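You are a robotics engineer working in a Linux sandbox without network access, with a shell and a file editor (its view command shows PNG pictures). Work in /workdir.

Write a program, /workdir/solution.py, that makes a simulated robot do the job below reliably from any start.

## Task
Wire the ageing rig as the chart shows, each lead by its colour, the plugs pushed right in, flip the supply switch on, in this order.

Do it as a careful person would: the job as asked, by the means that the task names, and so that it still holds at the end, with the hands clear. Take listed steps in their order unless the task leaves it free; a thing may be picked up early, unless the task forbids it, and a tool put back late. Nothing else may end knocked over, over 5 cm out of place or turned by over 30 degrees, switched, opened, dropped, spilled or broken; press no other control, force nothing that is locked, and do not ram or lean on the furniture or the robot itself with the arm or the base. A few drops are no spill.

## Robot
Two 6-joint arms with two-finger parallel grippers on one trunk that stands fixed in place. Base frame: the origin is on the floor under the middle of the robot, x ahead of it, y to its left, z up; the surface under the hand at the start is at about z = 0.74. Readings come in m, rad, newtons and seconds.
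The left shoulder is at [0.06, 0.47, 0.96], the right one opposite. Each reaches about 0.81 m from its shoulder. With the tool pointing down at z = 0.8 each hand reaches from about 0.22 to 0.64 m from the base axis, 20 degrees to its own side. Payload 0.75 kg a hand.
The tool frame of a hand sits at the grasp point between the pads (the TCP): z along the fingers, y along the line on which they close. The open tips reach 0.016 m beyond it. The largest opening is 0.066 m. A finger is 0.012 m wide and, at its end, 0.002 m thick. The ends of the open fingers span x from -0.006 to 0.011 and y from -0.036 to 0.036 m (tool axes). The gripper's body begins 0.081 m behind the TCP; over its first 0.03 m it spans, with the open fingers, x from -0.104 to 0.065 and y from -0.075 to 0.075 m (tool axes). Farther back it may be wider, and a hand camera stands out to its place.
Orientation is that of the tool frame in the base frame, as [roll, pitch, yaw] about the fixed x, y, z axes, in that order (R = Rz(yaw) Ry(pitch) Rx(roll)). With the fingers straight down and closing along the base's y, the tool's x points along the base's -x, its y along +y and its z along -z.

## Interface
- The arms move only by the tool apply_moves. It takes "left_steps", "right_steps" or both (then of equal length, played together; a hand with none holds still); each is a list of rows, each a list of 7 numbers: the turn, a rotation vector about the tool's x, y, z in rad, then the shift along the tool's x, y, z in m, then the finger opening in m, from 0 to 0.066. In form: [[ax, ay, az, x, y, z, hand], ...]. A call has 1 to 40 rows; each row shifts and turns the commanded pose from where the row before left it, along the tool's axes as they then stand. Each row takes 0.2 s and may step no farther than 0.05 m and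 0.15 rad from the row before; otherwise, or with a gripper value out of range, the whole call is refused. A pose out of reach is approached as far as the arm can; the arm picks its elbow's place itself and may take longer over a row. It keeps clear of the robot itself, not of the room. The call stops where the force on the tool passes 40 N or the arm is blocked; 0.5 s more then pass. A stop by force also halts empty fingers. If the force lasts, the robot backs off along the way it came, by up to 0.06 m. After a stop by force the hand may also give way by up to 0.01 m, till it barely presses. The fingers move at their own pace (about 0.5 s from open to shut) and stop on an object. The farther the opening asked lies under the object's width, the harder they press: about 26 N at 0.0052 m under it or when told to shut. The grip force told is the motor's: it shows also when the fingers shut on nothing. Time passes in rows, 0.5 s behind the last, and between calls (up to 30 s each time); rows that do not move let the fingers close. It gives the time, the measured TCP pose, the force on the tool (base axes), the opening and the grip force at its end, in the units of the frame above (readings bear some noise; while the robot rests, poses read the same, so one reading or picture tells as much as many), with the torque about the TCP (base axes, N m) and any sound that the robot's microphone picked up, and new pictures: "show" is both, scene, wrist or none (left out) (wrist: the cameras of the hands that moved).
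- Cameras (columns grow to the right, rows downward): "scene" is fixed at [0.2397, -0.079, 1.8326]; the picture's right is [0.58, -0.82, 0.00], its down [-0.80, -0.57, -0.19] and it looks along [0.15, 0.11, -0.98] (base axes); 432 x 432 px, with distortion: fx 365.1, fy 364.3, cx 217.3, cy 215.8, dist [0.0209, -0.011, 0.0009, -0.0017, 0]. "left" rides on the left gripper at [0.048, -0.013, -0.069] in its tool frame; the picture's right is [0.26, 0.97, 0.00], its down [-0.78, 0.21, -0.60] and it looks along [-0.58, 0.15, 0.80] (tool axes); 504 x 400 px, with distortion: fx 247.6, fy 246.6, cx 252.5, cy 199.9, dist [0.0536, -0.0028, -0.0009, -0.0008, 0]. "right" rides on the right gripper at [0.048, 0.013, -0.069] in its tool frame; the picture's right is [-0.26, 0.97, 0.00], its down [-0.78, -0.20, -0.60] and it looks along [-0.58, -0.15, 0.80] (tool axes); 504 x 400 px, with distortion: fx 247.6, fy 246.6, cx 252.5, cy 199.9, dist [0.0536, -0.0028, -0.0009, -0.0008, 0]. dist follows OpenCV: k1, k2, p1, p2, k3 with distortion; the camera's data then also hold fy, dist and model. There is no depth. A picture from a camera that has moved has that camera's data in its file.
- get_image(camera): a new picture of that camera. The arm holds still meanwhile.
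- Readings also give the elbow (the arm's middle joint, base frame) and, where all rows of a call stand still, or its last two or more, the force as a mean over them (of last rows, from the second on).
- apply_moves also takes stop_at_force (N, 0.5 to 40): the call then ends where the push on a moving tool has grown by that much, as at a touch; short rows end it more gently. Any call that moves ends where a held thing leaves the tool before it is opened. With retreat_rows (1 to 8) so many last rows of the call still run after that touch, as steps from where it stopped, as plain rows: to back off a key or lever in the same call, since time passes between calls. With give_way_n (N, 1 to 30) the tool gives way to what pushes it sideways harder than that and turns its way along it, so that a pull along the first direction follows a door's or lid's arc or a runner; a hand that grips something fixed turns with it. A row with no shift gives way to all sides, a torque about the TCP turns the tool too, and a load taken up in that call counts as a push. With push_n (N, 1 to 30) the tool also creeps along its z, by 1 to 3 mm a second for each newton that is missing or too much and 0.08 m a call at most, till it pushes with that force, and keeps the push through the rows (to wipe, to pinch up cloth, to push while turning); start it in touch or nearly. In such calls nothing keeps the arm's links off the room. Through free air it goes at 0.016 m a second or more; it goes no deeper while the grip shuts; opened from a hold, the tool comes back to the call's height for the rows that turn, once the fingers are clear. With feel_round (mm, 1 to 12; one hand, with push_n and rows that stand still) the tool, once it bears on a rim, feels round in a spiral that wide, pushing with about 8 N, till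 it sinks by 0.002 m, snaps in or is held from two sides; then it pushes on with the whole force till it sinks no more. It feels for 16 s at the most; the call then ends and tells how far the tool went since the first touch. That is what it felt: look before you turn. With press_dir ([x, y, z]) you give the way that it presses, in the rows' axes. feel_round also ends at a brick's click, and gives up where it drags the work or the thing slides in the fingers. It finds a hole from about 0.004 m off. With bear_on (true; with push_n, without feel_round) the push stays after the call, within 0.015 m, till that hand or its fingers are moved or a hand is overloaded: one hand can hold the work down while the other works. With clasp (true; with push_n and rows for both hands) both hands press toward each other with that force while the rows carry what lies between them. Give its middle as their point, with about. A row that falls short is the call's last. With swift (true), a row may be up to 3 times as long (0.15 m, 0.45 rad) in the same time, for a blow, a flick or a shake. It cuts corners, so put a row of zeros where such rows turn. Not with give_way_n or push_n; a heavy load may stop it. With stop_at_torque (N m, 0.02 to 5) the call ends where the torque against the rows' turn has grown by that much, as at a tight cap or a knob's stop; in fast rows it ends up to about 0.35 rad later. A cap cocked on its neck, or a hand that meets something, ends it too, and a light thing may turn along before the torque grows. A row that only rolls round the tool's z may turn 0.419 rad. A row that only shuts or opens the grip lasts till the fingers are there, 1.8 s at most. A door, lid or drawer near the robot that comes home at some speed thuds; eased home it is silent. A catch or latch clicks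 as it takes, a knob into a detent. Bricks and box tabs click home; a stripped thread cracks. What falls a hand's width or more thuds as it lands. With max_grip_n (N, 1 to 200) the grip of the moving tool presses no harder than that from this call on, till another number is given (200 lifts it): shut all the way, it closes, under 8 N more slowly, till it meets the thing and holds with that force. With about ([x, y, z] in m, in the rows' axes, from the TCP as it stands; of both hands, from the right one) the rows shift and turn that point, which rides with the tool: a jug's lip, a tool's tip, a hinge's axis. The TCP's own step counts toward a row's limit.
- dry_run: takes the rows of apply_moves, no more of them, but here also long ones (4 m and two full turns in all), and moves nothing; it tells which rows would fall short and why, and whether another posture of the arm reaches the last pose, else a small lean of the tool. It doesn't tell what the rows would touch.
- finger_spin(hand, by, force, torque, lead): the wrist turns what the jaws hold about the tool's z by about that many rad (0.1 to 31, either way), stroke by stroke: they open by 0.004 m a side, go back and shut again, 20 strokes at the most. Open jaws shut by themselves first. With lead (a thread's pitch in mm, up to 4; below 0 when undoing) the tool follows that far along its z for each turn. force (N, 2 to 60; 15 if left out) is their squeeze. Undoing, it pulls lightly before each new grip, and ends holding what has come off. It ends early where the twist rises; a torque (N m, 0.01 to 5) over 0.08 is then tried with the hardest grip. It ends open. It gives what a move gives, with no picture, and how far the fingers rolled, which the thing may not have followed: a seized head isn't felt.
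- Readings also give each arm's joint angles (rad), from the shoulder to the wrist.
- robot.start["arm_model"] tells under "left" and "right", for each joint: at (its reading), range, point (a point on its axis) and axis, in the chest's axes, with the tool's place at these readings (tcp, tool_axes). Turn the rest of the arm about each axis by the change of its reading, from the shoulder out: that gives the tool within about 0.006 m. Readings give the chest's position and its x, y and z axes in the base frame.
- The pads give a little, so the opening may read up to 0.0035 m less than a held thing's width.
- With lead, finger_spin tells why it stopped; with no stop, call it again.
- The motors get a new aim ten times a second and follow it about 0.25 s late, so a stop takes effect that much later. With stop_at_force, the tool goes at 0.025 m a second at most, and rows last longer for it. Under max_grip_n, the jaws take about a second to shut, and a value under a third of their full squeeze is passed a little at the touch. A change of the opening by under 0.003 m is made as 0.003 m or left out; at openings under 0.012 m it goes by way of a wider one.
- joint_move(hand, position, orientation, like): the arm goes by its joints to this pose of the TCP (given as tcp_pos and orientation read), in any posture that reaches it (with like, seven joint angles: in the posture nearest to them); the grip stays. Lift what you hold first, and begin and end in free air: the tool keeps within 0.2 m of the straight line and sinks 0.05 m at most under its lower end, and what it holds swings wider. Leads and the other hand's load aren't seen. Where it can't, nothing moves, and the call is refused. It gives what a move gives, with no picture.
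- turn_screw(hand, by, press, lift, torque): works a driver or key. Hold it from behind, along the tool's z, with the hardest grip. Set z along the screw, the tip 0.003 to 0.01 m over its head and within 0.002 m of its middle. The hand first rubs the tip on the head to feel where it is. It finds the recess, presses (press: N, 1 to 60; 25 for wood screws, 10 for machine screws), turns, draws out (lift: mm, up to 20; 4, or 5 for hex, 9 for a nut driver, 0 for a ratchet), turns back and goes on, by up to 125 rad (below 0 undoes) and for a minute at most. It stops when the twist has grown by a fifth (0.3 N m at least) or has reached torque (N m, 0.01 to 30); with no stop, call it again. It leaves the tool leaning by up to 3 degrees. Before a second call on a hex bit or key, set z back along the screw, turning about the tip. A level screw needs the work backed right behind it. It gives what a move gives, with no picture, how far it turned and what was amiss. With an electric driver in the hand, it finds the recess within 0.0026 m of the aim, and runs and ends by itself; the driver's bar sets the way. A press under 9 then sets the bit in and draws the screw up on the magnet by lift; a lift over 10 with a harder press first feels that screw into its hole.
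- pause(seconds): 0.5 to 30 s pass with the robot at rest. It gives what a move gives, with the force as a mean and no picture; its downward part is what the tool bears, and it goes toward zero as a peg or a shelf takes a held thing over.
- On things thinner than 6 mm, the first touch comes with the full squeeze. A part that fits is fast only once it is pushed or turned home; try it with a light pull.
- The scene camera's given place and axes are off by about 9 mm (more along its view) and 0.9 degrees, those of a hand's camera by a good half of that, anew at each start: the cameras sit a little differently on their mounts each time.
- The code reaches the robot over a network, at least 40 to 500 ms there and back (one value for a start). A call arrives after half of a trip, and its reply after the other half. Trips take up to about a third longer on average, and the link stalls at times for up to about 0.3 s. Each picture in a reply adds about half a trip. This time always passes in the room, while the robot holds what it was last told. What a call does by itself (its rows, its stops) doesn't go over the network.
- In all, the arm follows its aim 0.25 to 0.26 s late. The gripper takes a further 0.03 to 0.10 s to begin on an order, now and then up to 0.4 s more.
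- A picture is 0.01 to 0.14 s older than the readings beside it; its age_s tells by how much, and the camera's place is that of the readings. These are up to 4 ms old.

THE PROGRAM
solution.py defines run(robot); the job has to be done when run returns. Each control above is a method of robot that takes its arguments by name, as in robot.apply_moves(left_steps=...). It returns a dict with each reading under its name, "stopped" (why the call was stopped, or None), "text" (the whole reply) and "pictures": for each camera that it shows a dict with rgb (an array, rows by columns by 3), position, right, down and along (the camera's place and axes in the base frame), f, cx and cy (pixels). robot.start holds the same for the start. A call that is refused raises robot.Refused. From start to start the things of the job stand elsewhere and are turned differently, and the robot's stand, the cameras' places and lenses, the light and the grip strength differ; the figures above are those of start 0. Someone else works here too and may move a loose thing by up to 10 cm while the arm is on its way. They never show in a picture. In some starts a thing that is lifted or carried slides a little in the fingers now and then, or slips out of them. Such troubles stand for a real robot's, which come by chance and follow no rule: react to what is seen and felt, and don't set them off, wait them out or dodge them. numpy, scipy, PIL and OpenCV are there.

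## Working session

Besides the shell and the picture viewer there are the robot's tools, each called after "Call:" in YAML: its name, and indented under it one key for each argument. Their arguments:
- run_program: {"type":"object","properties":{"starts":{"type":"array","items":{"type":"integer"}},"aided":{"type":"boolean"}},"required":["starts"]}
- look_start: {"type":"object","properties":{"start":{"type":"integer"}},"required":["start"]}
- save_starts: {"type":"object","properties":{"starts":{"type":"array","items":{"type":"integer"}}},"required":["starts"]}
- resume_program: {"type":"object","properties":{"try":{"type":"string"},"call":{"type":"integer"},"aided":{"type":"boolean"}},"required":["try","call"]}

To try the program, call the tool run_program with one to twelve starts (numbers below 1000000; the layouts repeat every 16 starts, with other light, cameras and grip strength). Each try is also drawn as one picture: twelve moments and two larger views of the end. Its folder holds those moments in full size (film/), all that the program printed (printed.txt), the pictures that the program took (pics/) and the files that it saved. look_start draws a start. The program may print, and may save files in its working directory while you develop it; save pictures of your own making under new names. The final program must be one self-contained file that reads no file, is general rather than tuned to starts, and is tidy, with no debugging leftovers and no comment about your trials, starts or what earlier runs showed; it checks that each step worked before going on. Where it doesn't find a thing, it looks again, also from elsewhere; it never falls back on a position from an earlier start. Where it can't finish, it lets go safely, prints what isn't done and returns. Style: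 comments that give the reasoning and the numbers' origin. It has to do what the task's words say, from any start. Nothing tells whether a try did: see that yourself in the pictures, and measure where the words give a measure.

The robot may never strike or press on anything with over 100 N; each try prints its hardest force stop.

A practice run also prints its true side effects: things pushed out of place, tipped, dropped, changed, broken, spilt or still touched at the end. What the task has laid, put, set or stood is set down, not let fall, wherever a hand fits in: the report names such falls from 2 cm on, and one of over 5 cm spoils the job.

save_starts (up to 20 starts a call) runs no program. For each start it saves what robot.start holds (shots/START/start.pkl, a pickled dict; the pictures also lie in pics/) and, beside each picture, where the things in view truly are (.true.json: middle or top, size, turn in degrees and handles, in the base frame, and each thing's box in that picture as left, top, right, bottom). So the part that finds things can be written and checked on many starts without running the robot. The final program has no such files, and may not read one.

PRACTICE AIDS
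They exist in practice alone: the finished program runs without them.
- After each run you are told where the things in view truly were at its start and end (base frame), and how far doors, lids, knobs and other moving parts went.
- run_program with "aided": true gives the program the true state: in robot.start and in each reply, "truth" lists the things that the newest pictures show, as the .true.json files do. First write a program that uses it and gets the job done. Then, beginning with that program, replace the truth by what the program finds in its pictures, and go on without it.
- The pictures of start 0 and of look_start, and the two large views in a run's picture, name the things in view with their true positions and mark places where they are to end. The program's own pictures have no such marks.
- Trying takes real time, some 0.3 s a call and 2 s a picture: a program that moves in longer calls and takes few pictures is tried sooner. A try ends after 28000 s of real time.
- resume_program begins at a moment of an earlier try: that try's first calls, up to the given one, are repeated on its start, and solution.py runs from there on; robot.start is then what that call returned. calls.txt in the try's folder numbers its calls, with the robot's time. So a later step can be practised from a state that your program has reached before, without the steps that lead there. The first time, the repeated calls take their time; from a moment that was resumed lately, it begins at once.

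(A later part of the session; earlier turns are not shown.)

```bash
cd /workdir && cat src/70_job.py
```

```text
# ---------------------------------------------------------------- handling plugs

class Mishap(Exception):
    """A step went wrong in a way that another try can mend."""


def go(arm, *goals, **options):
    if not arm.move(*goals, **options):
        raise Mishap(f"a move was stopped: {arm.reply['stopped']}")


def risen(arm, height=0.1):
    """The hand's pose, raised till its fingers are above all leads."""
    hand = arm.hand()
    return shifted(hand, max(height - hand[2, 3], 0) * Z)


def lower(arm, hand):
    """Come straight down to a pose. Each move corrects the one before, to within 1 mm."""
    for height in (18, 5, 0):
        go(arm, shifted(hand, height * MM * Z), step=0.012)
    if norm(gap(arm.hand(), hand)[:3]) > MM:
        go(arm, hand)


def shut(arm, widths):
    """Shut the fingers, without leaning on the table, and check what they hold by its width."""
    arm.send([arm.q], grip=0, rest=3)
    if not widths[0] < arm.opening < widths[1]:
        raise Mishap(f"the fingers shut to {arm.opening / MM:.1f} mm")


def lay_down(arm, hand, lift):
    """Carry what is held this far above the table to where the hand has this pose, and let go."""
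    go(arm, risen(arm, hand[2, 3] + lift), shifted(hand, lift * Z), step=0.02)
    go(arm, shifted(hand, 6 * MM * Z), step=0.015)
    go(arm, shifted(hand, 1.5 * MM * Z))
    let_go(arm)


def let_go(arm):
    """Open only as far as needed, so as not to catch a neighbour, and rise clear."""
    arm.send([arm.q], grip=max(arm.opening + 8 * MM, 14 * MM), rest=2)
    arm.move(risen(arm), step=0.03)


def push(arm, goal, point, direction, forces, sound):
    """Press along the straight line through the hand's pose goal, with these forces (N) at a
    point, till the sound is heard. The joints are springs, so each is aimed ahead by its share
    of the load; plain moves would press askew. A pair (force, radius) also circles the aim."""
    free, trim = arm.lag, 0.0

    def aim(force, aside=0.0):
        hand = arm.hand()
        depth = (hand - goal)[:3, 3] @ direction + MM
        q = arm.joints_for(shifted(goal, depth * direction + trim * Z + aside), arm.q)
        if q is None:
            raise Mishap("the push leads out of reach")
        ahead, across = (arm.jacobian(q).T @ np.r_[way, np.cross(point - hand[:3, 3], way)]
                         for way in (direction, np.cross(Z, direction)))
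        torques = force * ahead
        # Beyond 8 N m the first joint trails so far that the robot takes the arm for blocked.
        # The rest of the force is then applied along the arm.
        torques -= across * (torques[0] - np.clip(torques[0], -8, 8)) / across[0]
        return q + free + torques / STIFFNESS

    heard = False
    for force, radius in forces:
        target = aim(force)
        circle = [aim(force, radius * (0.6 * np.sin(angle) * Y - np.cos(angle) * Z))
                  for angle in np.radians(range(0, 361, 45)) if radius]
        done = arm.send([(arm.q + arm.lag + target) / 2, *circle, target], rest=1)
        heard = arm.heard(sound)
        note("push", force, radius, gap(goal, arm.hand()) * 1e3, arm.force)
        if heard or not done:
            break
        if force > 3:
            trim = np.clip(trim - 0.5 * (arm.hand() - goal)[2, 3], -3 * MM, 3 * MM)
    arm.send([arm.q + arm.lag / 2, arm.q], rest=1)
    return heard


# Plugs snap home at 16 to 20 N. The first steps are gentle, to let the pin find its hole.
PLUG_PUSH = [(1.5, 0), (5, 0), (10, 0), (15, 0), (19, 0), (22, 0), (23, 0), (18, 2 * MM), (22, 3.5 * MM)]
PLUG_WIDTHS, CABLE_WIDTHS = (9.5 * MM, 13.5 * MM), (0.7 * MM, 6 * MM)
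CARRY_HEIGHT = 55 * MM  # passes over the seated plugs' cables
LEAD_SPAN = 0.37        # a lead is 0.43 m long and too stiff to be pulled straight


def insert(arm, socket, colour, hold):
    """Carry the held plug to its socket and push it in. Tells whether it snapped home."""
    home, start = hand_when_home(arm, socket, hold), arm.hand()
    rise = (CARRY_HEIGHT - PLUG_RADIUS) * Z
    # Backing off first draws the pin from under whatever lies on it.
    backed = shifted(start, 8 * MM * (Z - heading(bearing((start @ hold)[:3, 0]))))
    lifted = shifted(backed, rise - 8 * MM * Z)
    go(arm, backed, lifted, step=0.015)
    go(arm, shifted(lifted, min(-0.085 - lifted[0, 3], 0) * X),
       shifted(home, -0.065 * X + (CARRY_HEIGHT - SOCKET_HEIGHT) * Z), step=0.025)

    # The plug may have slid in the fingers, so measure where it sits now.
    view = arm.look(shifted(home, -0.045 * X + 4 * MM * Z), step=0.012)
    plug, contrast = fit_plug([LeadView(view)], colour, view.hand @ hold, (1.2, 0.4, 2, 0, 2, 1))
    slide = gap(view.hand @ hold, plug)
    note("hold", contrast, slide * 1e3, arm.opening)
    home = hand_when_home(arm, socket, held(view.hand, plug))
    if (home is None or arm.opening < PLUG_WIDTHS[0] or slide[0] < -5 * MM
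            or contrast < (0.15 if colour == "white" else 0.35)):
        raise Mishap("the plug doesn't sit right in the fingers")

    home = shifted(home, -0.6 * MM * Z)  # a pin that comes in high jams, one that comes in low doesn't
    for before in (10, 4, 1.5):
        go(arm, shifted(home, -(PIN_LENGTH + before * MM) * X), step=0.008, rest=1)
    snapped = push(arm, home, SOCKETS[socket], X, PLUG_PUSH, "snap")
    if not snapped and (home - arm.hand())[0, 3] > 0.7 * PIN_LENGTH:
        raise Mishap("the pin didn't find its hole")
    return snapped


def leave_socket(arm):
    arm.send([], grip=22 * MM, rest=3)
    arm.move(shifted(arm.hand(), -0.04 * arm.hand()[:3, 2]), step=0.02)


def standing_out(arm, socket, colour):
    """How far a plug of this colour stands out of the socket beyond its seat; None if there is none."""
    above = max((posture(SOCKETS[socket] + [-0.035, 0, 0.06], 0, 15, -arm.sign * roll) for roll in (0, 10, 20, 30)),
                key=lambda hand: min(arm.ease(hand), 0.1))
    sight = LeadView(arm.look(risen(arm, 0.085), above, grip=WIDE_OPEN))
    fits = [fit_plug([sight], colour, shifted(seated(socket), -out * X), (2, 1, 0, 0, 0, 2)) for out in (0, 6 * MM)]
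    plug, contrast = max(fits, key=lambda fit: fit[1])
    note("standing", socket, contrast, gap(seated(socket), plug) * 1e3)
    return (seated(socket) - plug)[0, 3] if contrast > (0.15 if colour in ("white", "blue") else 0.3) else None


def press_home(arm, socket, out):
    """Take a plug that sticks part of the way in its socket, and push it the rest."""
    plug = lying((0, 0), 0)
    home = hand_when_home(arm, socket, held(hand_at(arm, plug, 22, 0, 0, MM), plug))
    hand = shifted(home, -out * X)
    go(arm, risen(arm), shifted(hand, 0.04 * Z), grip=22 * MM)
    lower(arm, hand)
    shut(arm, PLUG_WIDTHS)
    return push(arm, home, SOCKETS[socket], X, PLUG_PUSH[1:], "snap")


# ---------------------------------------------------------------- the supply switch

KNOB_HEIGHT, KNOB_TRAVEL = 80 * MM, 16 * MM


def find_knob(arm):
    """The middle of the red knob on the supply's top."""
    top = grid(np.array([0.01, 0.1, KNOB_HEIGHT]), 0.5 * MM * Y, 0.5 * MM * X, 140, 120)
    for y, tilt in ((0.145, 25), (0.13, 30), (0.16, 20)):
        sight = LeadView(arm.look(risen(arm, 0.13), posture([-0.01, y, 0.14], 0, tilt), grip=WIDE_OPEN))
        red = (sight.label(top) == COLOURS.index("red")).astype(np.uint8)
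        count, blobs, sizes, _ = cv2.connectedComponentsWithStats(red)
        areas = sizes[1:, cv2.CC_STAT_AREA] * 0.25
        note("knob", areas)
        if count > 1 and areas.max() > 80:  # mm2; the pilot lamp beside it is much smaller
            return top[blobs == 1 + areas.argmax()].mean(axis=0)
    raise Stuck("the supply switch was not found")


def switch_on(arm):
    """Slide the knob to its right, where the top says ON, with the inside of a finger."""
    for attempt in range(4):
        knob = find_knob(arm)
        note("knob", knob)
        if knob[1] < SOCKETS["OUT"][1] - 0.35 * KNOB_TRAVEL:  # its slot is centred over OUT
            return
        if attempt < 3:
            hand = shifted(hand_at(arm, frame(knob), 35, 0, 0, KNOB_HEIGHT - 4 * MM), -9 * MM * Y)
            try:
                go(arm, shifted(hand, 0.035 * Z), grip=40 * MM)
                lower(arm, hand)
                go(arm, shifted(hand, -4 * MM * Y), step=2 * MM)
                push(arm, hand, knob, -Y, [(force, 0) for force in (1, 2, 3, 4, 5, 6, 8, 10 + 2 * attempt)], "click")
            except Mishap:
                pass  # the next look tells whether it has moved
    raise Stuck("the supply switch didn't go over")


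# ---------------------------------------------------------------- the job

class Job:
    def __init__(self, robot):
        self.left, self.right = self.arms = Arm(robot, "left"), Arm(robot, "right")
        self.working = self.right  # the arm that isn't parked
        self.chart = {}
        self.done = set()                              # sockets with their plug right in
        self.loose = {colour: [] for colour in COLOURS}  # where loose plugs were last seen
        self.tries = Counter()

    def park(self, arm):
        arm.move(risen(arm, 0.15), posture(np.array([0.3, 0.33 * arm.sign, 0.98]) - arm.origin, 0, -15),
                 grip=WIDE_OPEN)

    def use(self, arm):
        """One arm works at a time while the other waits at its side."""
        if arm is not self.working:
            self.park(self.working)
            self.working = arm
        return arm

    def by_nearness(self, point):
        return sorted(self.arms, key=lambda arm: norm(carry(arm.base, arm.points[0]) - point))

    def ends(self, colour):
        return [socket for socket, its in self.chart.items() if its == colour]

    def open_ends(self, colour):
        return [socket for socket in self.ends(colour) if socket not in self.done]

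    # ----- looking

    def remember(self, survey):
        for colour in COLOURS:
            if self.open_ends(colour):
                found = survey.plugs(colour)
                unseen = [plug for plug in self.loose[colour] if not survey.shows(plug)
                          and all(norm(gap(plug, other)[:3]) > 15 * MM for other in found)]
                self.loose[colour] = (found + unseen)[:len(self.open_ends(colour))]

    def overlook(self, arm, x=-0.2):
        """Look over this arm's half of the table."""
        spans = (-0.07, 0.04, 0.15) if arm is self.left else (-0.16, -0.25, -0.34, -0.43)
        self.use(arm)
        self.remember(Survey([arm.look(risen(arm), posture([x, y, 0.2], 0, -15), grip=WIDE_OPEN) for y in spans],
                             self.done))
        note("loose", {c: [(p[:2, 3].round(3), round(bearing(p[:3, 0]))) for p in ps] for c, ps in self.loose.items()})

    def search(self):
        """Look over the table, from other places each time, till a plug for some socket is known."""
        for x, arm in itertools.product((-0.2, -0.26, -0.17), sorted(self.arms, key=lambda a: a is not self.working)):
            self.overlook(arm, x)
            if any(self.loose[colour] for colour in COLOURS if self.open_ends(colour)):
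                return
        raise Stuck("no more loose plugs are to be seen")

    def survey(self, arm, plug):
        """Three views of a plug and its cable from above, 24 degrees apart. They all lean toward
        the shoulder as far as the arm's reach requires."""
        spot = carry(plug, -0.02 * X)
        spot[0] = min(spot[0], -0.07)
        axis = heading(bearing(carry(arm.base, arm.points[0]) - spot) + 90)
        hands = max(([shifted(posture(spot, 0, tilt, roll), 0, lean * axis) @ frame([0.015, 0, -0.135])
                      for tilt, roll in ((-10, 12), (-10, -12), (11, 0))] for lean in np.radians((0, 8, 16, 24, 32))),
                    key=lambda hands: min(0.03, *map(arm.ease, hands)))
        self.use(arm)
        survey = Survey([arm.look(risen(arm), hand, grip=WIDE_OPEN) for hand in hands], self.done)
        self.remember(survey)
        return survey

    # ----- choosing

    def choose(self):
        """The socket and the plug to do next: short ways first, no lead crossed over itself, and
        where possible no cable laid over a plug that is still to be taken."""
        options = []
        for colour in COLOURS:
            for socket, plug in itertools.product(self.open_ends(colour), self.loose[colour]):
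                mate, = set(self.ends(colour)) - {socket}
                other = next((p for p in self.loose[colour] if p is not plug), seated(mate))
                crossed = mate not in self.done and (plug - other)[1, 3] * (SOCKETS[socket] - SOCKETS[mate])[1] < 0
                route = cable_route(seated(socket), other)
                covered = sum(np.exp(-(norm((route - p[:3, 3])[:, :2], axis=1).min() / 0.025) ** 2)
                              for c in COLOURS if c != colour for p in self.loose[c] if self.open_ends(c))
                options.append((norm(plug[:3, 3] - SOCKETS[socket]) + 0.2 * covered + 0.4 * crossed
                                + 0.5 * (colour == self.chart["OUT"]) + 0.1 * self.tries[socket], socket, plug))
        return min(options, key=lambda option: option[0])[1:] if options else None

    # ----- wiring

    def take(self, arm, colour, plug, hand, opening, widths):
        """Grip a plug or its cable. A last look from just above, in the posture of the grip,
        corrects the aim and shows whether the plug is still there. Gives its pose."""
        view = arm.look(risen(arm), shifted(hand, 0.08 * Z), shifted(hand, 0.055 * Z), grip=opening)
        seen, contrast = fit_plug([LeadView(view)], colour, plug, (1.5, 1.5, 0, 0, 0, 2))
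        note("take", contrast, gap(plug, seen) * 1e3)
        if widths is PLUG_WIDTHS:
            if contrast < 0.25 or norm(gap(plug, seen)[:3]) > 5 * MM:
                raise Mishap("the plug is no longer where it was")
            hand, plug = seen @ inv(plug) @ hand, seen
        lower(arm, hand)
        note("down", gap(hand, arm.hand()) * 1e3, arm.force)
        shut(arm, widths)
        return plug

    def connect(self, socket, plug):
        """One try to bring a plug into its socket or, where other leads or the arms' reach
        don't allow that, to a better place. Gives the plug's new pose if it is still loose."""
        colour = self.chart[socket]
        # The farther arm presses less well, so it gets only the first try.
        pushers = self.by_nearness(SOCKETS[socket])[:1 if self.tries[socket] else 2]
        able = [arm for arm in pushers if grip_to_insert(arm, plug, socket, 20 * MM, []) is not None]
        arm = (able or self.by_nearness(plug[:3, 3]))[0]
        survey = self.survey(arm, plug)
        found = min(survey.plugs(colour), key=lambda other: norm(gap(plug, other)[:3]), default=None)
        if found is None:
            self.loose[colour] = [other for other in self.loose[colour] if other is not plug]
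            raise Mishap("the plug is no longer where it was")
        if norm(gap(plug, found)[:3]) > 35 * MM:
            return found
        plug, contrast = fit_plug(survey.sights, colour, found, (2, 2, 0, 0, 0, 8))
        around = Surroundings(survey, colour, plug)
        opening = around.opening_for(plug, SHOULDER)
        note("connect", socket, arm.side, plug[:3, 3], bearing(plug[:3, 0]), contrast, opening, len(around.tail))
        keep("around", around)
        hand = grip_to_insert(arm, plug, socket, opening, self.done) if arm in pushers and opening > 17 * MM else None
        if hand is None:
            return self.move_aside(arm, around, socket, pushers)

        plug = self.take(arm, colour, plug, hand, opening, PLUG_WIDTHS)
        start = arm.hand()
        try:
            snapped = insert(arm, socket, colour, held(start, shifted(plug, 0.5 * MM * Z)))
        except Mishap:
            if arm.opening > CABLE_WIDTHS[0]:
                arm.move(shifted(arm.hand(), min(-0.07 - arm.hand()[0, 3], 0) * X), step=0.015)
                lay_down(arm, shifted(start, 2 * MM * Z), CARRY_HEIGHT - PLUG_RADIUS)
            raise
        leave_socket(arm)
        self.loose[colour] = [other for other in self.loose[colour] if norm(gap(plug, other)[:3]) > 10 * MM]
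        self.settle(socket, arm, snapped)
        return None

    def move_aside(self, arm, around, socket, pushers):
        """Take a plug, or else its cable, where the fingers find room, and lay it down where an
        arm can take it for its socket. Gives its new pose."""
        colour, plug = self.chart[socket], around.plug
        handles = [(plug, PLUG_WIDTHS, 17 * MM, 1.2 * MM)] + [(piece, CABLE_WIDTHS, 13 * MM, 0) for piece in around.tail[1:]]
        mate, = set(self.ends(colour)) - {socket}
        anchor = carry(seated(mate), -SHOULDER * X) if mate in self.done else None
        # With each failed try, a tighter gap will do.
        for handle, widths, least, clearance in sorted(
                handles, key=lambda h: max(h[2] - around.opening_for(h[0], 9 * MM), 0)):
            opening = max(around.opening_for(handle, 9 * MM), least)
            hands = list(itertools.islice(grips(arm, handle, opening, self.done, clearance), 0, None, 2))
            for place in around.places(handle, socket, anchor)[:400] if hands else []:
                if any(grip_to_insert(pusher, shifted(place, 0.012 * way * Y), socket, 24 * MM, self.done) is not None
                       for pusher in pushers for way in (-pusher.sign,)):
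                    for hand in hands:
                        there = place @ inv(plug) @ hand
                        if can_come_down(arm, there, opening, self.done):
                            note("aside", widths, opening, gap(plug, handle), place[:3, 3], bearing(place[:3, 0]))
                            self.take(arm, colour, plug, hand, opening, widths)
                            # A plug that is drawn by its cable stays low, to come out from under others.
                            lay_down(arm, there, CARRY_HEIGHT - PLUG_RADIUS if handle is plug else 10 * MM)
                            return place
        raise Mishap("no grip on the plug or its cable is within reach")

    def settle(self, socket, arm=None, snapped=False):
        """Look at a socket, push a plug that stands out of it right in, and note the outcome."""
        near = self.by_nearness(SOCKETS[socket])[0]
        self.done.discard(socket)
        for _ in range(3):
            out = standing_out(self.use(arm or near), socket, self.chart[socket])
            # The catch takes over the last 4 mm; the picture is good to 1 mm.
            if snapped or out is not None and out < 2.5 * MM:
                self.done.add(socket)
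                return
            if out is None:
                break
            arm = self.use(near)
            snapped = press_home(arm, socket, out)
            leave_socket(arm)
        raise Mishap(f"the plug isn't in socket {socket}")

    def attempt(self, socket, step, *arguments):
        try:
            return step(socket, *arguments)
        except Mishap as mishap:
            print(f"{self.chart[socket]} lead to {socket}: {mishap}")
            self.tries[socket] += 1
            if self.working.grip == 0:
                let_go(self.working)
            return None

    def wire(self):
        while sum(self.tries.values()) < 25:
            if any(arm.popped for arm in self.arms) or len(self.done) == len(self.chart):
                for arm in self.arms:
                    arm.popped = False
                for socket in sorted(self.done, key=lambda name: SOCKETS[name][1]):
                    self.attempt(socket, self.settle)
                if len(self.done) == len(self.chart):
                    return
            if self.choose() is None:
                self.search()
            socket, plug = self.choose()
            for _ in range(5):
                plug = self.attempt(socket, self.connect, plug)
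                if plug is None:
                    break
            else:
                self.tries[socket] += 1
        raise Stuck("too many tries have failed")

    def run(self):
        calibrate(self.use(self.left))
        self.chart = read_chart(self.left)
        self.overlook(self.left)
        calibrate(self.use(self.right))
        self.overlook(self.right)
        self.wire()
        switch_on(self.use(self.left))


def cable_route(a, b):
    """Roughly the bow in which a lead lies between two plugs."""
    ends = [carry(plug, -23 * MM * X) for plug in (a, b)]
    bulge = 0.65 * np.sqrt(max(0.41 ** 2 - norm(ends[0] - ends[1]) ** 2, 0.01))
    t = np.linspace(0, 1, 40)[:, None]
    return ((1 - t) ** 3 * ends[0] + 3 * t * (1 - t) ** 2 * (ends[0] - bulge * a[:3, 0])
            + 3 * t * t * (1 - t) * (ends[1] - bulge * b[:3, 0]) + t ** 3 * ends[1])


def run(robot):
    job = Job(robot)
    try:
        job.run()
        print("All five leads are in as the chart shows, and the supply is on.")
    except (Stuck, robot.Refused) as reason:
        missing = ", ".join(socket for socket in SOCKETS if socket not in job.done) or "none"
        print(f"Not finished: {reason}. Sockets not wired: {missing}. The supply is not switched on.")
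    job.park(job.working)
```

```bash
cd /workdir && cat src/50_leads.py src/60_plan.py
```

```text
# ---------------------------------------------------------------- finding the leads

def lathed(*profile):
    """Points on a solid of revolution about x, from pairs of x and radius in mm."""
    return MM * np.array([[x, radius * np.cos(angle), radius * np.sin(angle)]
                          for x, radius in profile for angle in np.radians(range(0, 360, 10))])


# A plug, measured in pictures. Its frame sits in the middle of its body, with x along the pin.
PLUG_RADIUS, SHOULDER, PIN_LENGTH, CABLE_RADIUS = 6.5 * MM, 13 * MM, 10 * MM, 2 * MM
BODY = lathed((13, 5.2), (11.5, 6.4), (-10, 6.4), (-13, 5.2))
SLEEVE = lathed((-13, 4), (-23, 2.6))
# The supply, the dimmer and the lamps' box.
BOXES = [block((0, 84), span, (0, 72)) for span in ((81, 190), (-215, 35), (-500, -260))]
# The table before the rig, at the height of a lying plug's axis.
TABLE_RASTER = 1.5 * MM
TABLE = grid(np.array([-0.34, -0.65, PLUG_RADIUS]), TABLE_RASTER * Y, TABLE_RASTER * X, 670, 235)
# What a pixel shows if it isn't a lead.
BARE, HIDDEN = len(COLOURS), len(COLOURS) + 1


def lying(at, degrees):
    """A plug that lies flat on the table."""
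    return twist([at[0], at[1], PLUG_RADIUS, 0, 0, np.radians(degrees)])


def seated(socket):
    return frame(SOCKETS[socket] - SHOULDER * X)


def bearing(direction):
    return np.degrees(np.arctan2(direction[1], direction[0]))


class LeadView:
    """A view with each pixel sorted as part of a lead, bare or hidden."""

    def __init__(self, view):
        self.view, rgb = view, cv2.GaussianBlur(view.rgb, (0, 0), 0.7)
        fingers = view.covered(view.finger(1)) | view.covered(view.finger(-1))
        boxes = [view.covered(box) for box in BOXES]
        table = ~(fingers | np.any(boxes, axis=0))
        neutral = np.median(rgb[table], axis=0)
        self.tints = tint(rgb, neutral)
        self.brightness = ((rgb + 10) / (neutral + 10)).mean(axis=2)

        # White shows as 1.45 to 1.8 times the brightness of the table around it.
        grey = table & (abs(self.tints) < 0.15)
        around = cv2.blur(grey * self.brightness, (71, 71)) / (cv2.blur(grey * 1.0, (71, 71)) + 1e-6)
        index = colour_index(self.tints, 0.45)
        index[grey & (self.brightness > 1.17 * around)] = COLOURS.index("white")
        self.labels = np.where(index < 0, BARE, index).astype(np.uint8)
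        self.labels[fingers | boxes[1] & (index == COLOURS.index("blue"))] = HIDDEN

    def label(self, points, labels=None):
        return cv2.remap(self.labels if labels is None else labels, self.view.project(points).astype(np.float32),
                         None, cv2.INTER_NEAREST, borderValue=HIDDEN)

    def amount(self, colour):
        """How much each pixel looks like this lead: about 1 on it and 0 beside it."""
        if colour == "white":
            return (np.log(self.brightness) / np.log(1.5) - 2 * abs(self.tints)).astype(np.float32)
        ratio = self.tints / TINTS[colour]
        return np.clip(ratio.real - abs(ratio.imag), 0, 1.1).astype(np.float32)


def outline(view, plug):
    """Points of a plug's visible outline, one a mm, with outward steps of 1 mm in the picture."""
    per_mm = MM / view.pixel_size(plug[:3, 3])
    near_finger = view.covered(view.finger(-view.arm.sign, 0.35), 1)
    points, steps = [], []
    for part, other in ((BODY, SLEEVE), (SLEEVE, BODY)):
        pixels = view.project(carry(plug, part)).astype(np.float32)
        ring = cv2.convexHull(pixels, returnPoints=False)[:, 0]
        ring = np.r_[ring, ring[0]]
        edges = np.diff(pixels[ring], axis=0)
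        run = np.r_[0, np.cumsum(norm(edges, axis=1))]
        hidden = near_finger | view.covered(carry(plug, other), 0)
        for place in np.interp(np.arange(0, run[-1] - 0.01, per_mm), run, range(len(run))):
            k = int(place)
            point = part[ring[k]] + (place - k) * (part[ring[k + 1]] - part[ring[k]])
            column, row = (pixels[ring[k]] + (place - k) * edges[k]).round().astype(int)
            if 0 <= row < hidden.shape[0] and 0 <= column < hidden.shape[1] and not hidden[row, column]:
                points.append(point)
                steps.append(edges[k, ::-1] * [1, -1] * per_mm / norm(edges[k]))
    return np.reshape(points, (-1, 3)), np.reshape(steps, (-1, 2))


def fit_plug(sights, colour, plug, spread):
    """The pose near a guess at which the plug's outline lies best on the edges of its colour,
    and the mean contrast along it. spread is how far the guess may be off: mm along the
    plug's axes, then degrees about them. The search narrows a cloud of candidates."""
    spread = np.r_[MM * np.array(spread[:3]), np.radians(spread[3:])]
    amounts = [sight.amount(colour) for sight in sights]
    random, middle, scatter = np.random.default_rng(0), np.zeros(6), np.eye(6)
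    for reach in np.geomspace(2.5, 0.8, 10):
        tries = middle + random.normal(size=(300, 6)) @ np.linalg.cholesky(scatter).T
        poses, contrasts = plug @ twist(tries * spread), [np.zeros((300, 1))]
        for sight, amount in zip(sights, amounts):
            points, steps = outline(sight.view, plug @ twist(middle * spread))
            if len(points):
                pixels = sight.view.project(points @ poses[:, :3, :3].mT + poses[:, None, :3, 3])
                inner, outer = (cv2.remap(amount, (pixels + way * reach * steps).astype(np.float32), None,
                                          cv2.INTER_LINEAR, borderMode=cv2.BORDER_REPLICATE) for way in (-1, 1))
                contrasts.append(np.tanh(inner - outer))
        contrasts = np.hstack(contrasts)
        best = np.argsort((tries ** 2).sum(axis=1) / 2 - contrasts.sum(axis=1))[:25]
        middle, scatter = tries[best].mean(axis=0), np.cov(tries[best].T) + 0.2 * scatter
    return plug @ twist(middle * spread), contrasts[best].mean()


def plug_pattern(degrees):
    """A plug from above: its colour counts on the body and the start of the cable, and counts
    against it beside and before the body."""
    offsets = grid(-20 * (X + Y), Y, X, 41, 41) * TABLE_RASTER / MM
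    along, aside = offsets @ heading(degrees), abs(offsets @ heading(degrees + 90))
    body = (abs(along) < 12) & (aside > 2) & (aside < 5.5)
    tail = (along < -14) & (along > -29) & (aside < 1.6)
    free = (abs(along) < 14) & (abs(aside - 10) < 1.5) | (abs(along - 21) < 4) & (aside < 6)
    return (0.7 * body / body.sum() + 0.3 * tail / tail.sum() - free / free.sum()).astype(np.float32)


class Survey:
    """What some views from above show of the leads on the table."""

    def __init__(self, views, taken):
        self.sights = [LeadView(view) for view in views]
        maps = []
        for sight in self.sights:
            labels = sight.labels.copy()
            for socket in taken:
                labels[sight.view.covered(carry(seated(socket), np.r_[BODY, SLEEVE]), 1)] = HIDDEN
            maps.append(sight.label(TABLE, labels))
        self.maps = np.array(maps)

    def shows(self, plug):
        """Whether some view would show all of a plug that lay here."""
        return any((sight.label(carry(plug, BODY)[None]) != HIDDEN).all() for sight in self.sights)

    def plugs(self, colour):
        """The rough poses of the loose plugs of a colour, the plainest first."""
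        own = (self.maps == COLOURS.index(colour)).sum(axis=0)
        bare = (self.maps == BARE).sum(axis=0)
        # Where other things hide the table in every view, the colour is as likely as not.
        share = ((own + 0.1) / (own + bare + 0.2)).astype(np.float32)
        thick = cv2.erode(share, cv2.getStructuringElement(cv2.MORPH_ELLIPSE, (7, 7))) > 0.3
        thick &= cv2.blur((own > 0) * 1.0, (13, 13)) > 0.2
        windows = np.lib.stride_tricks.sliding_window_view(np.pad(share, 20), (41, 41))[thick]
        headings = range(-180, 180, 10)
        scores = np.tensordot(windows, [plug_pattern(degrees) for degrees in headings], ([1, 2], [1, 2]))
        places, found = TABLE[thick], []
        while scores.max(initial=0) > 0.5:  # a plug in full view scores 0.7 to 0.9
            place, turn = np.unravel_index(scores.argmax(), scores.shape)
            found.append(lying(places[place], headings[turn]))
            scores[(abs(carry(inv(found[-1]), places)) < [0.032, 0.009, 1]).all(axis=1)] = 0
        return found

    def cloud(self, spot):
        """Points on the leads within 0.13 m of a spot, and their colours' indices. A point
        counts where two views show one colour and none shows bare ground. That leaves a
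        streak of 20 mm or so upright through each cable, whose middle is its height."""
        ground = grid(spot * [1, 1, 0] - 0.13 * (X + Y), 1.5 * MM * Y, 1.5 * MM * X, 174, 174)
        heights = np.arange(-8, 65, 4) * MM
        labels = np.array([[sight.label(ground + height * Z) for height in heights] for sight in self.sights])
        possible = (labels != BARE).all(axis=0) & (ground[..., 0] < 0)
        points, indices = [], []
        for index in range(len(COLOURS)):
            filled = possible & ((labels == index).sum(axis=0) >= 2)
            columns = filled.sum(axis=0) >= 2
            filled = filled[:, columns]
            points.append(ground[columns] + np.outer(heights @ filled / filled.sum(axis=0), Z))
            indices += [index] * len(points[-1])
        return np.vstack(points), np.array(indices)


def trace_tail(plug, points):
    """Poses along the cable behind a plug, 6 mm apart, from the points of its colour."""
    at, way, tail = carry(plug, -22 * MM * X), plug[:3, 0], []
    for _ in range(14):
        # A crossing cable may hide a step or two.
        for step in (6 * MM, 12 * MM, 18 * MM):
            near = points[norm((points - at + step * way)[:, :2], axis=1) < 4.5 * MM]
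            if len(near) >= 4:
                break
        else:
            break
        way = heading(bearing(at - near.mean(axis=0) + 4 * MM * way))
        at = near.mean(axis=0)
        tail.append(lying(at, bearing(way)))
    return tail


# ---------------------------------------------------------------- planning grips and places

def lattice(corners, counts):
    """Points all through a solid with eight corners, given in block()'s order."""
    shares = np.array(list(itertools.product(*(np.linspace(0, 1, count) for count in counts))))
    weights = np.prod(abs(shares[:, None] - list(itertools.product((1, 0), repeat=3))), axis=2)
    return weights @ corners


# The gripper's body from the robot's description, its camera, and a finger, in the tool frame.
HAND_POINTS = np.r_[lattice(block((-104, 65), (-75, 75), (-81, -111)), (9, 9, 2)),
                    lattice(block((30, 70), (-30, 30), (-64, -81)), (3, 3, 2))]
FINGER_POINTS = lattice(FINGER, (9, 3, 5))
# What the hand keeps out of, with some mm to spare: the boxes, the lamps that stand on the
# last one, and the chart behind them.
KEEP_OUT = [block((-3, 90), (-505, 195), (-50, 76)), block((58, 90), (-485, -275), (0, 156)),
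            block((98, 500), (-900, 900), (0, 900))]


def has_room(hand, opening, taken):
    """Whether the hand keeps clear of the rig, the plugs in it and, but for its fingers, the table."""
    body = carry(hand, HAND_POINTS)
    finger = FINGER_POINTS + opening / 2 * Y
    points = np.r_[body, carry(hand, finger), carry(hand, finger * [1, -1, 1])]
    solids = KEEP_OUT + [SOCKETS[socket] + block((-38, 0), (-9, 9), (-50, 9)) for socket in taken]
    return body[:, 2].min() > 30 * MM and not any(
        ((points > solid[0]) & (points < solid[-1])).all(axis=1).any() for solid in solids)


def hand_at(arm, handle, tilt, roll, opening, clearance):
    """The hand's pose with its fingers' ends astride a handle (a plug or a piece of cable) and
    their lowest corner this far above the table. Positive roll leans it toward its shoulder."""
    hand = posture(np.zeros(3), bearing(handle[:3, 0]), tilt, -arm.sign * roll)
    ends = carry(hand, np.r_[FINGER[:2] + opening / 2 * Y, FINGER[:2] - opening / 2 * Y])
    place = carry(handle, -MM * X) - ends.mean(axis=0)
    return shifted(hand, [place[0], place[1], clearance - ends[:, 2].min()])


def hand_when_home(arm, socket, hold):
    """The hand's pose at which a plug with this pose in it is home, or None where the arm
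    cannot take that. A round plug may go in rolled, which lengthens the arm's reach."""
    options = []
    for roll in (0, 10, -10, 20, 30):
        hand = seated(socket) @ twist([0, 0, 0, np.radians(-arm.sign * roll), 0, 0]) @ inv(hold)
        ease = arm.ease(hand)
        if ease > 0.04 and has_room(hand, 2 * PLUG_RADIUS, []):
            options.append((min(ease, 0.2) - 0.004 * abs(roll), hand))
    return max(options, key=lambda option: option[0])[1] if options else None


def grips(arm, handle, opening, taken, clearance=1.2 * MM, tilts=(22, 15, 30, 5, -10)):
    """The hand's poses that can take a handle from above, the best first. A tilt of 22 degrees
    keeps the gripper's body off the lamps when the plug goes in."""
    for tilt, roll in itertools.product(tilts, (0, 10, -10)):
        hand = hand_at(arm, handle, tilt, roll, opening, clearance)
        if can_come_down(arm, hand, opening, taken):
            yield hand


def can_come_down(arm, hand, opening, taken):
    return has_room(hand, opening, taken) and arm.ease(hand) > 0 and arm.ease(shifted(hand, 0.05 * Z)) > -0.05


def grip_to_insert(arm, plug, socket, opening, taken):
    """A grip on a loose plug that also serves to push it into its socket, or None."""
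    return next((hand for hand in grips(arm, plug, opening, taken, tilts=(22, 18, 30))
                 if hand_when_home(arm, socket, held(hand, plug)) is not None), None)


def held(hand, plug):
    """A plug's pose in a hand that has shut on it: the fingers centre and align it."""
    hold = inv(hand) @ plug
    axis = hold[:3, 0] * [1, 0, 1] / norm(hold[[0, 2], 0])
    return frame(hold[:3, 3] * [1, 0, 1], np.c_[axis, Y, np.cross(axis, Y)])


class Surroundings:
    """A loose plug with the cable behind it and all other parts of leads near it."""

    def __init__(self, survey, colour, plug):
        self.survey, self.plug = survey, plug
        points, indices = survey.cloud(plug[:3, 3])
        own = indices == COLOURS.index(colour)
        self.tail = trace_tail(plug, points[own])
        itself = (abs(carry(inv(plug), points) + 5 * MM * X) < [0.025, 0.009, 1]).all(axis=1)
        for piece in self.tail:
            itself |= (abs(carry(inv(piece), points)) < [0.008, 0.006, 1]).all(axis=1)
        self.others = points[~(own & itself)]

    def room_beside(self, handle, half_length, above=-1.0):
        """How far to either side of a handle no other lead lies or hangs. One that came
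        between the fingers would be carried along and pulled out of its socket."""
        points = abs(carry(inv(handle), self.others[self.others[:, 2] > above]))
        return np.sort(np.r_[points[points[:, 0] < half_length, 1], [0.05] * 3])[2]  # two may be stray

    def opening_for(self, handle, half_length):
        """The widest useful opening at which the fingers (2 mm thick) come down freely."""
        return min(2 * (self.room_beside(handle, half_length) - 2.5 * MM), 24 * MM)

    def places(self, handle, socket, anchor):
        """Poses to lay the plug down in, the best first: near, free of other leads, facing the
        rig and within the lead's length of its other end."""
        options = []
        for x, y, degrees in itertools.product(np.arange(-0.22, -0.06, 0.015), np.arange(-0.5, 0.2, 0.015),
                                               range(-60, 61, 20)):
            place = lying((x, y), degrees)
            if anchor is not None and norm(carry(place, -SHOULDER * X) - anchor) > LEAD_SPAN:
                continue
            way = gap(handle, place @ inv(self.plug) @ handle)
            length = norm(way[:2])
            cost = length + 0.03 * abs(way[5]) + 0.0002 * abs(degrees) + 0.1 * abs(y - SOCKETS[socket][1])
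            if length < 0.12 and self.survey.shows(place):
                path = lying(handle[:3, 3] + way[:3] / 2, bearing(way))
                cost -= 8 * min(self.room_beside(place, 25 * MM), 22 * MM)
                cost += 8 * max(8 * MM - self.room_beside(path, length / 2, above=12 * MM), 0)
            else:
                cost -= 8 * 12 * MM  # unseen ground counts as fairly free
            options.append((cost, place))
        return [place for _, place in sorted(options, key=lambda option: option[0])]
```

```bash
cd /workdir && cat src/30_rig.py src/40_see.py; cat dev.py; cat brief.py tl.py; cat build.sh
```

```text
# ---------------------------------------------------------------- finding the rig

RASTER = 0.6 * MM  # of rectified pictures of the rig's front


def ring_pattern(light_box, blur):
    """A socket: a dark disc with light rings of 3.8 and 8.9 mm radius."""
    fine = np.arange(-96, 97) * RASTER / 4 / MM
    radius = np.hypot(fine, fine[:, None])
    pattern = 0.7 * (abs(radius - 3.8) < 0.4) + (abs(radius - 8.9) <= 0.5) + light_box * (radius > 9.4)
    return cv2.GaussianBlur(pattern.astype(np.float32), (0, 0), 4 * blur / RASTER)[20:-20:4, 20:-20:4]


def label_pattern(name, degrees, blur):
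    ink = cv2.putText(np.zeros((200, 400), np.uint8), name, (30, 150), cv2.FONT_HERSHEY_SIMPLEX, 4, 255, 20)
    if name == "1":
        cv2.line(ink, (46, 150), (102, 150), 255, 16)  # the rig's 1 stands on a foot
    left, top, width, height = cv2.boundingRect(ink)
    size = np.array(RIG[name][1:]) * MM / RASTER
    canvas = (np.maximum(size, 26) + 10).astype(int)
    linear = cv2.getRotationMatrix2D((0, 0), degrees, 1)[:, :2] * size / (width, height)
    placing = np.c_[linear, canvas / 2 - linear @ (left + width / 2, top + height / 2)]
    ink = cv2.warpAffine(cv2.blur(ink, (4, 4)), placing, canvas).astype(np.float32)
    return cv2.GaussianBlur(-ink if name == "OUT" else ink, (0, 0), blur / RASTER)


def likeness(image, pattern):
    """Correlation with a pattern, at the pattern's middle. Blank areas score nothing."""
    pattern = pattern - pattern.mean()
    size = pattern.shape[::-1]
    variance = cv2.blur(image * image, size) - cv2.blur(image, size) ** 2
    return cv2.filter2D(image, -1, pattern / pattern.std() / pattern.size) / np.sqrt(abs(variance) + 1)


def front_patch(view, middle, half_width, half_height):
    """Red channel (in which the blue box is as dark as the black one), rectified on an
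    upright plane, with the raster's points."""
    columns, rows = int(half_width / RASTER), int(half_height / RASTER)
    points = grid(middle + RASTER * (columns * Y + rows * Z), -RASTER * Y, -RASTER * Z,
                  2 * columns + 1, 2 * rows + 1)
    return view.sample(points, view.rgb[..., 0]), points


def read_label(view, socket):
    """The name written above a socket, or None where no name stands out."""
    patch, _ = front_patch(view, socket + 22 * MM * Z, 27 * MM, 17 * MM)
    row, column = np.array(patch.shape) // 2
    blur = 0.8 * view.pixel_size(socket)
    scores = Counter({
        name: max(likeness(patch, label_pattern(name, degrees, blur))[row - 7:row + 8, column - 8:column + 9].max()
                  for degrees in (-7, 0, 7)) for name in RIG})
    (name, best), (_, second) = scores.most_common(2)
    return name if best > max(0.65, second + 0.03) else None


def search_sockets(view, depths):
    """Sockets by name, looked for on upright planes at these x; each with a point on its ray."""
    eye, hits = view.eye[:3, 3], []
    for x in depths:
        middle = np.array([x, eye[1], SOCKET_HEIGHT])
        distance = norm(middle - eye)
        patch, points = front_patch(view, middle, distance, 0.02 + 0.2 * distance)
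        for light_box in (0, 1):
            # A dark disc on a light box is a plainer pattern and so needs a higher score.
            score = likeness(patch, ring_pattern(light_box, 0.9 * view.pixel_size(middle))) - 0.2 * light_box
            peaks = (score > 0.62) & (score == cv2.dilate(score, np.ones((31, 31), np.uint8)))
            hits += zip(score[peaks], points[peaks])
    found, tried = {}, []
    for _, point in sorted(hits, key=lambda hit: -hit[0]):
        if len(tried) < 12 and all(norm(view.direction(point) - other) > 0.04 for other in tried):
            tried.append(view.direction(point))
            found.setdefault(read_label(view, point), point)
    found.pop(None, None)
    return found


def pinpoint_socket(view, name, reach=6 * MM, least=0.7):
    """Where a socket shows on the rig's front, near where it is expected; or None."""
    patch, points = front_patch(view, SOCKETS[name], reach + 12 * MM, reach + 12 * MM)
    blur = max(0.9 * view.pixel_size(SOCKETS[name]), 0.5 * MM)
    score = likeness(patch, ring_pattern(name == "OUT", blur)) - 0.2 * (name == "OUT")
    _, best, _, peak = cv2.minMaxLoc(score[20:-20, 20:-20])
    column, row = np.add(peak, 20)
    around = score[row - 1:row + 2, column - 1:column + 2]
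    if best < max(least, around.max()):
        return None
    across, down = ((c - a) / (4 * b - 2 * a - 2 * c + 1e-9) for a, b, c in (around[1], around[:, 1]))
    return points[row, column] - RASTER * (across * Y + down * Z)


def note_sockets(view, found):
    view.arm.sightings += [(view.q, SOCKETS[name], view.direction(point))
                           for name, point in found.items() if point is not None]


def find_rig(arm):
    """Look over the table from well above it till two labelled sockets agree on the rig's place."""
    for y, height, tilt in ((0.1, 0.22, 0), (0.2, 0.2, 5), (0.02, 0.2, 5), (0.32, 0.2, 5), (0.15, 0.2, -15)):
        view = arm.look(posture([0.36, arm.sign * y, height], 0, tilt))
        eye = view.eye[:3, 3]
        found = search_sockets(view, eye[0] + np.geomspace(0.12, 0.4, 14))
        origins = [eye + (point - eye) * (SOCKET_HEIGHT - eye[2]) / (point - eye)[2] - SOCKETS[name]
                   for name, point in found.items()]
        for a, b in itertools.combinations(origins, 2):
            if norm(a - b) < 20 * MM:
                note_sockets(view, found)
                arm.origin = arm.origin + (a + b) / 2
                arm.refit(12)
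                return view
    raise Stuck(f"the {arm.side} hand's camera finds no labelled sockets")


def note_fingertips(arm, views):
    """The fingers are what stays dark in all views; their corners place the camera on the hand."""
    brightest = np.max([view.rgb.min(axis=2) for view in views], axis=0)
    view = views[0]
    for side in (1, -1):
        corner = np.array([FINGER_HEEL[0], side * WIDE_OPEN / 2, FINGER_HEEL[2]])
        places = grid(corner - 20 * MM * (X + Y), 0.2 * MM * X, 0.2 * MM * Y, 200, 200)
        patch = view.sample(carry(view.hand, places), brightest).astype(np.uint8)
        _, dark = cv2.threshold(np.minimum(patch, np.percentile(patch, 70).astype(np.uint8)), 0, 1,
                                cv2.THRESH_BINARY_INV | cv2.THRESH_OTSU)
        _, blobs, sizes, _ = cv2.connectedComponentsWithStats(dark)
        finger = places[blobs == 1 + sizes[1:, cv2.CC_STAT_AREA].argmax()]
        seen = finger[(finger @ (X - side * Y)).argmax()]
        arm.fingertips.append((corner, view.direction(carry(view.hand, seen))))


def calibrate(arm):
    """View the sockets on the arm's side in varied postures, from afar first, and fit the
    arm's errors to where they show."""
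    views = [find_rig(arm)]
    names = ("OUT", "IN", "1", "2") if arm.side == "left" else ("D", "B", "4", "2")
    # Which socket, mm before and above it, and yaw, tilt and roll as for the left arm.
    for index, back, up, yaw, tilt, roll in (
            (2, 80, 120, -25, 15, 0), (1, 120, 120, 0, 20, 0), (0, 110, 100, 25, 5, 0), (0, 100, 70, -25, 5, 0),
            (0, 50, 35, 0, 22, 0), (1, 50, 35, 0, 22, 0), (2, 50, 35, 0, 22, -10), (3, 50, 35, 0, 22, -20),
            (3, 140, 60, -10, 22, 0)):
        yaw, roll = arm.sign * yaw, arm.sign * roll
        place = SOCKETS[names[index]] + MM * (up * Z - back * heading(yaw))
        view = arm.look(posture(place, yaw, tilt, roll))
        note_sockets(view, search_sockets(view, view.eye[0, 3] * np.linspace(-0.16, 0.16, 5)))
        arm.refit(6)
        views.append(view)
    arm.sightings = []
    for view in views:
        note_sockets(view, {name: pinpoint_socket(view, name) for name in SOCKETS})
    if len(arm.sightings) < 10:
        raise Stuck(f"the {arm.side} arm saw too few sockets to calibrate itself")
    note_fingertips(arm, views)
    arm.refit(6)


# ---------------------------------------------------------------- colours and the chart

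# Each lead's tint as tint() gives it against the grey table, measured in pictures.
TINTS = {"red": 0.85 * np.exp(0.05j), "yellow": 1.1 * np.exp(0.91j),
         "green": 0.5 * np.exp(2.27j), "blue": 0.72 * np.exp(-2.51j)}
COLOURS = [*TINTS, "white"]


def tint(rgb, neutral):
    """Hue and strength of colour as one complex number, free of the light's cast and of
    shading. Adding 10 keeps the grain of dark pixels colourless."""
    return np.log((rgb + 10) / (neutral + 10)) @ np.exp(2j * np.pi * np.arange(3) / 3)


def colour_index(tints, least):
    """Each pixel's place in COLOURS, or -1 where it has under this share of a lead's tint."""
    ratios = tints[..., None] / np.array(list(TINTS.values()))
    matches = (ratios.real > least) & (abs(np.angle(ratios)) < 0.4)  # red and yellow lie 0.86 apart
    return np.where(matches.any(axis=-1), matches.argmax(axis=-1), -1)


def chart_votes(view):
    """Orders in which eight thin coloured lines cross a line through the picture. In the chart
    that happens only under the row of terminals 1 to 4 and A to D."""
    wall = view.sample(grid(np.array([0.15, 0.15, 0.45]), -MM * Y, -MM * Z, 600, 380))
    paper = cv2.morphologyEx(cv2.blur(wall, (3, 3)), cv2.MORPH_CLOSE, np.ones((1, 15), np.uint8))
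    lines = colour_index(tint(cv2.blur(wall, (1, 3)), paper), 0.25)
    columns, votes = np.arange(600), Counter()
    for row, slope in itertools.product(range(380), np.linspace(-0.2, 0.2, 17)):
        scan = lines[np.clip(row + slope * (columns - 300), 0, 379).astype(int), columns]
        order = [index for index, run in itertools.groupby(scan.tolist()) if index >= 0 and len(list(run)) > 1]
        if sorted(order[:4]) == sorted(order[4:]) == [0, 1, 2, 3]:
            votes[tuple(order)] += 1
    return votes


def read_chart(arm):
    """The colour that belongs in each socket. Two views have to agree on it."""
    readings = Counter()
    for y, height, yaw, tilt in ((-65, 330, -20, 58), (-45, 330, -15, 62), (-45, 290, -25, 45),
                                 (-25, 330, -35, 60), (-65, 290, -5, 55), (-45, 360, -20, 68)):
        votes = chart_votes(arm.look(posture(MM * np.array([-112, y, height]), yaw, tilt)))
        for order, count in votes.most_common(1):
            readings[order] += count >= 20  # slanting lines through the tangle give a few stray votes
            if readings[order] == 2:
                # The one lead that is left over joins the two sockets that are left over.
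                return {"OUT": "white", "IN": "white", **{name: COLOURS[k] for name, k in zip("1234ABCD", order)}}
    raise Stuck("the chart could not be read")


# ======== development wrapper: logging only
import pickle, builtins, traceback, time, sys
LOG = []
_out = open('out.txt', 'w')
np.set_printoptions(precision=4, suppress=True, linewidth=200)
def dbg(*a): builtins.print(len(LOG) - 1, *a, file=_out, flush=True)
class Spy:
    def __init__(s, robot):
        s.r, s.start, s.Refused = robot, robot.start, robot.Refused
        s.keep(robot.start, 'start', None)
    def keep(s, r, tag, side):
        e = {k: v for k, v in r.items() if k != 'pictures'}
        e['pictures'] = {k: dict(v, rgb=cv2.imencode('.png', v['rgb'])[1]) for k, v in r.get('pictures', {}).items()}
        e['tag'], e['side'] = tag, side
        e['cal'] = {a.side: (a.origin, a.unknowns, a.lag) for a in ARMS}
        LOG.append(e)
    def apply_moves(s, **kw):
        r = s.r.apply_moves(**kw)
        f = sys._getframe(1); names = []
        while f and f.f_code.co_name != 'run':
            if f.f_code.co_name not in ('send', 'move', 'look'): names.append(f.f_code.co_name)
            f = f.f_back
        s.keep(r, '<'.join(names[:2]), 'left' if 'left_steps' in kw else 'right')
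        LOG[-1]['kw'] = kw
        extra = [l for l in r['text'].splitlines() if not l.startswith(('left', 'right', 'chest', 'clock', 'picture'))]
        if r['stopped'] or any('heard' in l or 'reach' in l for l in extra): dbg('  !!', r['clock'], r['stopped'], [l[:150] for l in extra])
        return r
    def __getattr__(s, n): return getattr(s.r, n)
ARMS = []
_init = Arm.__init__
def _init2(self, *a): _init(self, *a); ARMS.append(self)
Arm.__init__ = _init2
_run = run
def run(robot):
    try: _run(Spy(robot))
    except Exception:
        dbg(traceback.format_exc()); builtins.print(traceback.format_exc()[-600:])
    finally: pickle.dump(LOG, open('log.pkl', 'wb'))
def note(*a): dbg('t%.0f' % LOG[-1]['clock'], *[np.round(x, 3 if np.max(np.abs(x), initial=0) < .6 else 1) if isinstance(x, np.ndarray) else round(float(x), 4) if isinstance(x, (float, np.floating)) else x for x in a])
def keep(name, o): LOG[-1][name] = {k: v for k, v in vars(o).items() if k != 'survey'}
def print(*a): dbg('PRINT', *a); builtins.print(*a)
import sys,re
run=sys.argv[1];lo=int(sys.argv[2]) if len(sys.argv)>2 else 0;hi=int(sys.argv[3]) if len(sys.argv)>3 else 9999
out='';last=''
for l in open(f'runs/{run}/out.txt'):
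    l=re.sub(r'\s+',' ',l).replace('[ ','[').replace(' ]',']').replace('array','').strip();w=l.split()
    if not w or not w[0].isdigit(): out+='\n'+l;continue
    if not lo<=int(w[0])<=hi: continue
    k=w[2] if w[1][0]=='t' else w[1]
    if k=='push':
        m=re.search(r'\[(\S+) (\S+)',l);out+=(' push' if last!='push' and last!='!!' else '')+' %s:%s'%(w[3],m[1] if abs(float(m[2]))<4 else 'y'+m[2])
    elif k=='!!': out+=' <'+w[0]+' '+' '.join(w[3:]).replace("None","").replace("heard: ","")[:70]+'>'
    elif k in('take','hold'): out+=' %s %s %s'%(k,w[3][:4],' '.join(w[4:7]))
    elif k=='down': out+=' dn %s F%s'%(w[5],w[-1])
    elif k=='standing': out+=' | %s st %s %s %s'%(w[0],w[3],w[4][:4],w[5])
    elif k=='loose': out+='\n'+w[0]+' overlook'
    else: out+='\n'+l[:170]
    last=k
print(out)
from off import *
for run in sys.argv[1:]:
    L=log(run);st={};out=[]
    for i,e in enumerate(L):
        for t in e.get('truth',[]) if e['pictures'] else []:
            if t['name'].endswith('plug'):
                c=t['centre']-ORG
                for k,S in SOCKETS.items():
                    if abs(c[1]-S[1])<.006 and abs(c[2]-S[2])<.005 and c[0]>-.024:
                        o=round(-c[0]*1e3-15)
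                        if k in st and abs(o-st[k][0])>=2 or k not in st and o>1: out.append(f"{k}:{st.get(k)}->{o}@{i}({e['tag'].split('<')[0]})")
                        st[k]=(o,i)
        if 'heard: pop' in e['text']: out.append(f"POP@{i}({e['tag']})")
        if e.get('stopped'): out.append(f"STOP@{i}({e['tag']}:{e['stopped'].split(':')[1][:25]})")
    print(run,*out)
#!/bin/bash
# build.sh dev|final
cd /workdir
if [ "$1" = final ]; then cat src/*.py | grep -v -E '^\s*(note|keep)\(' > solution.py; else cat src/*.py dev.py > solution.py; fi
python3 -c "import ast;ast.parse(open('solution.py').read())" && wc -l solution.py
```

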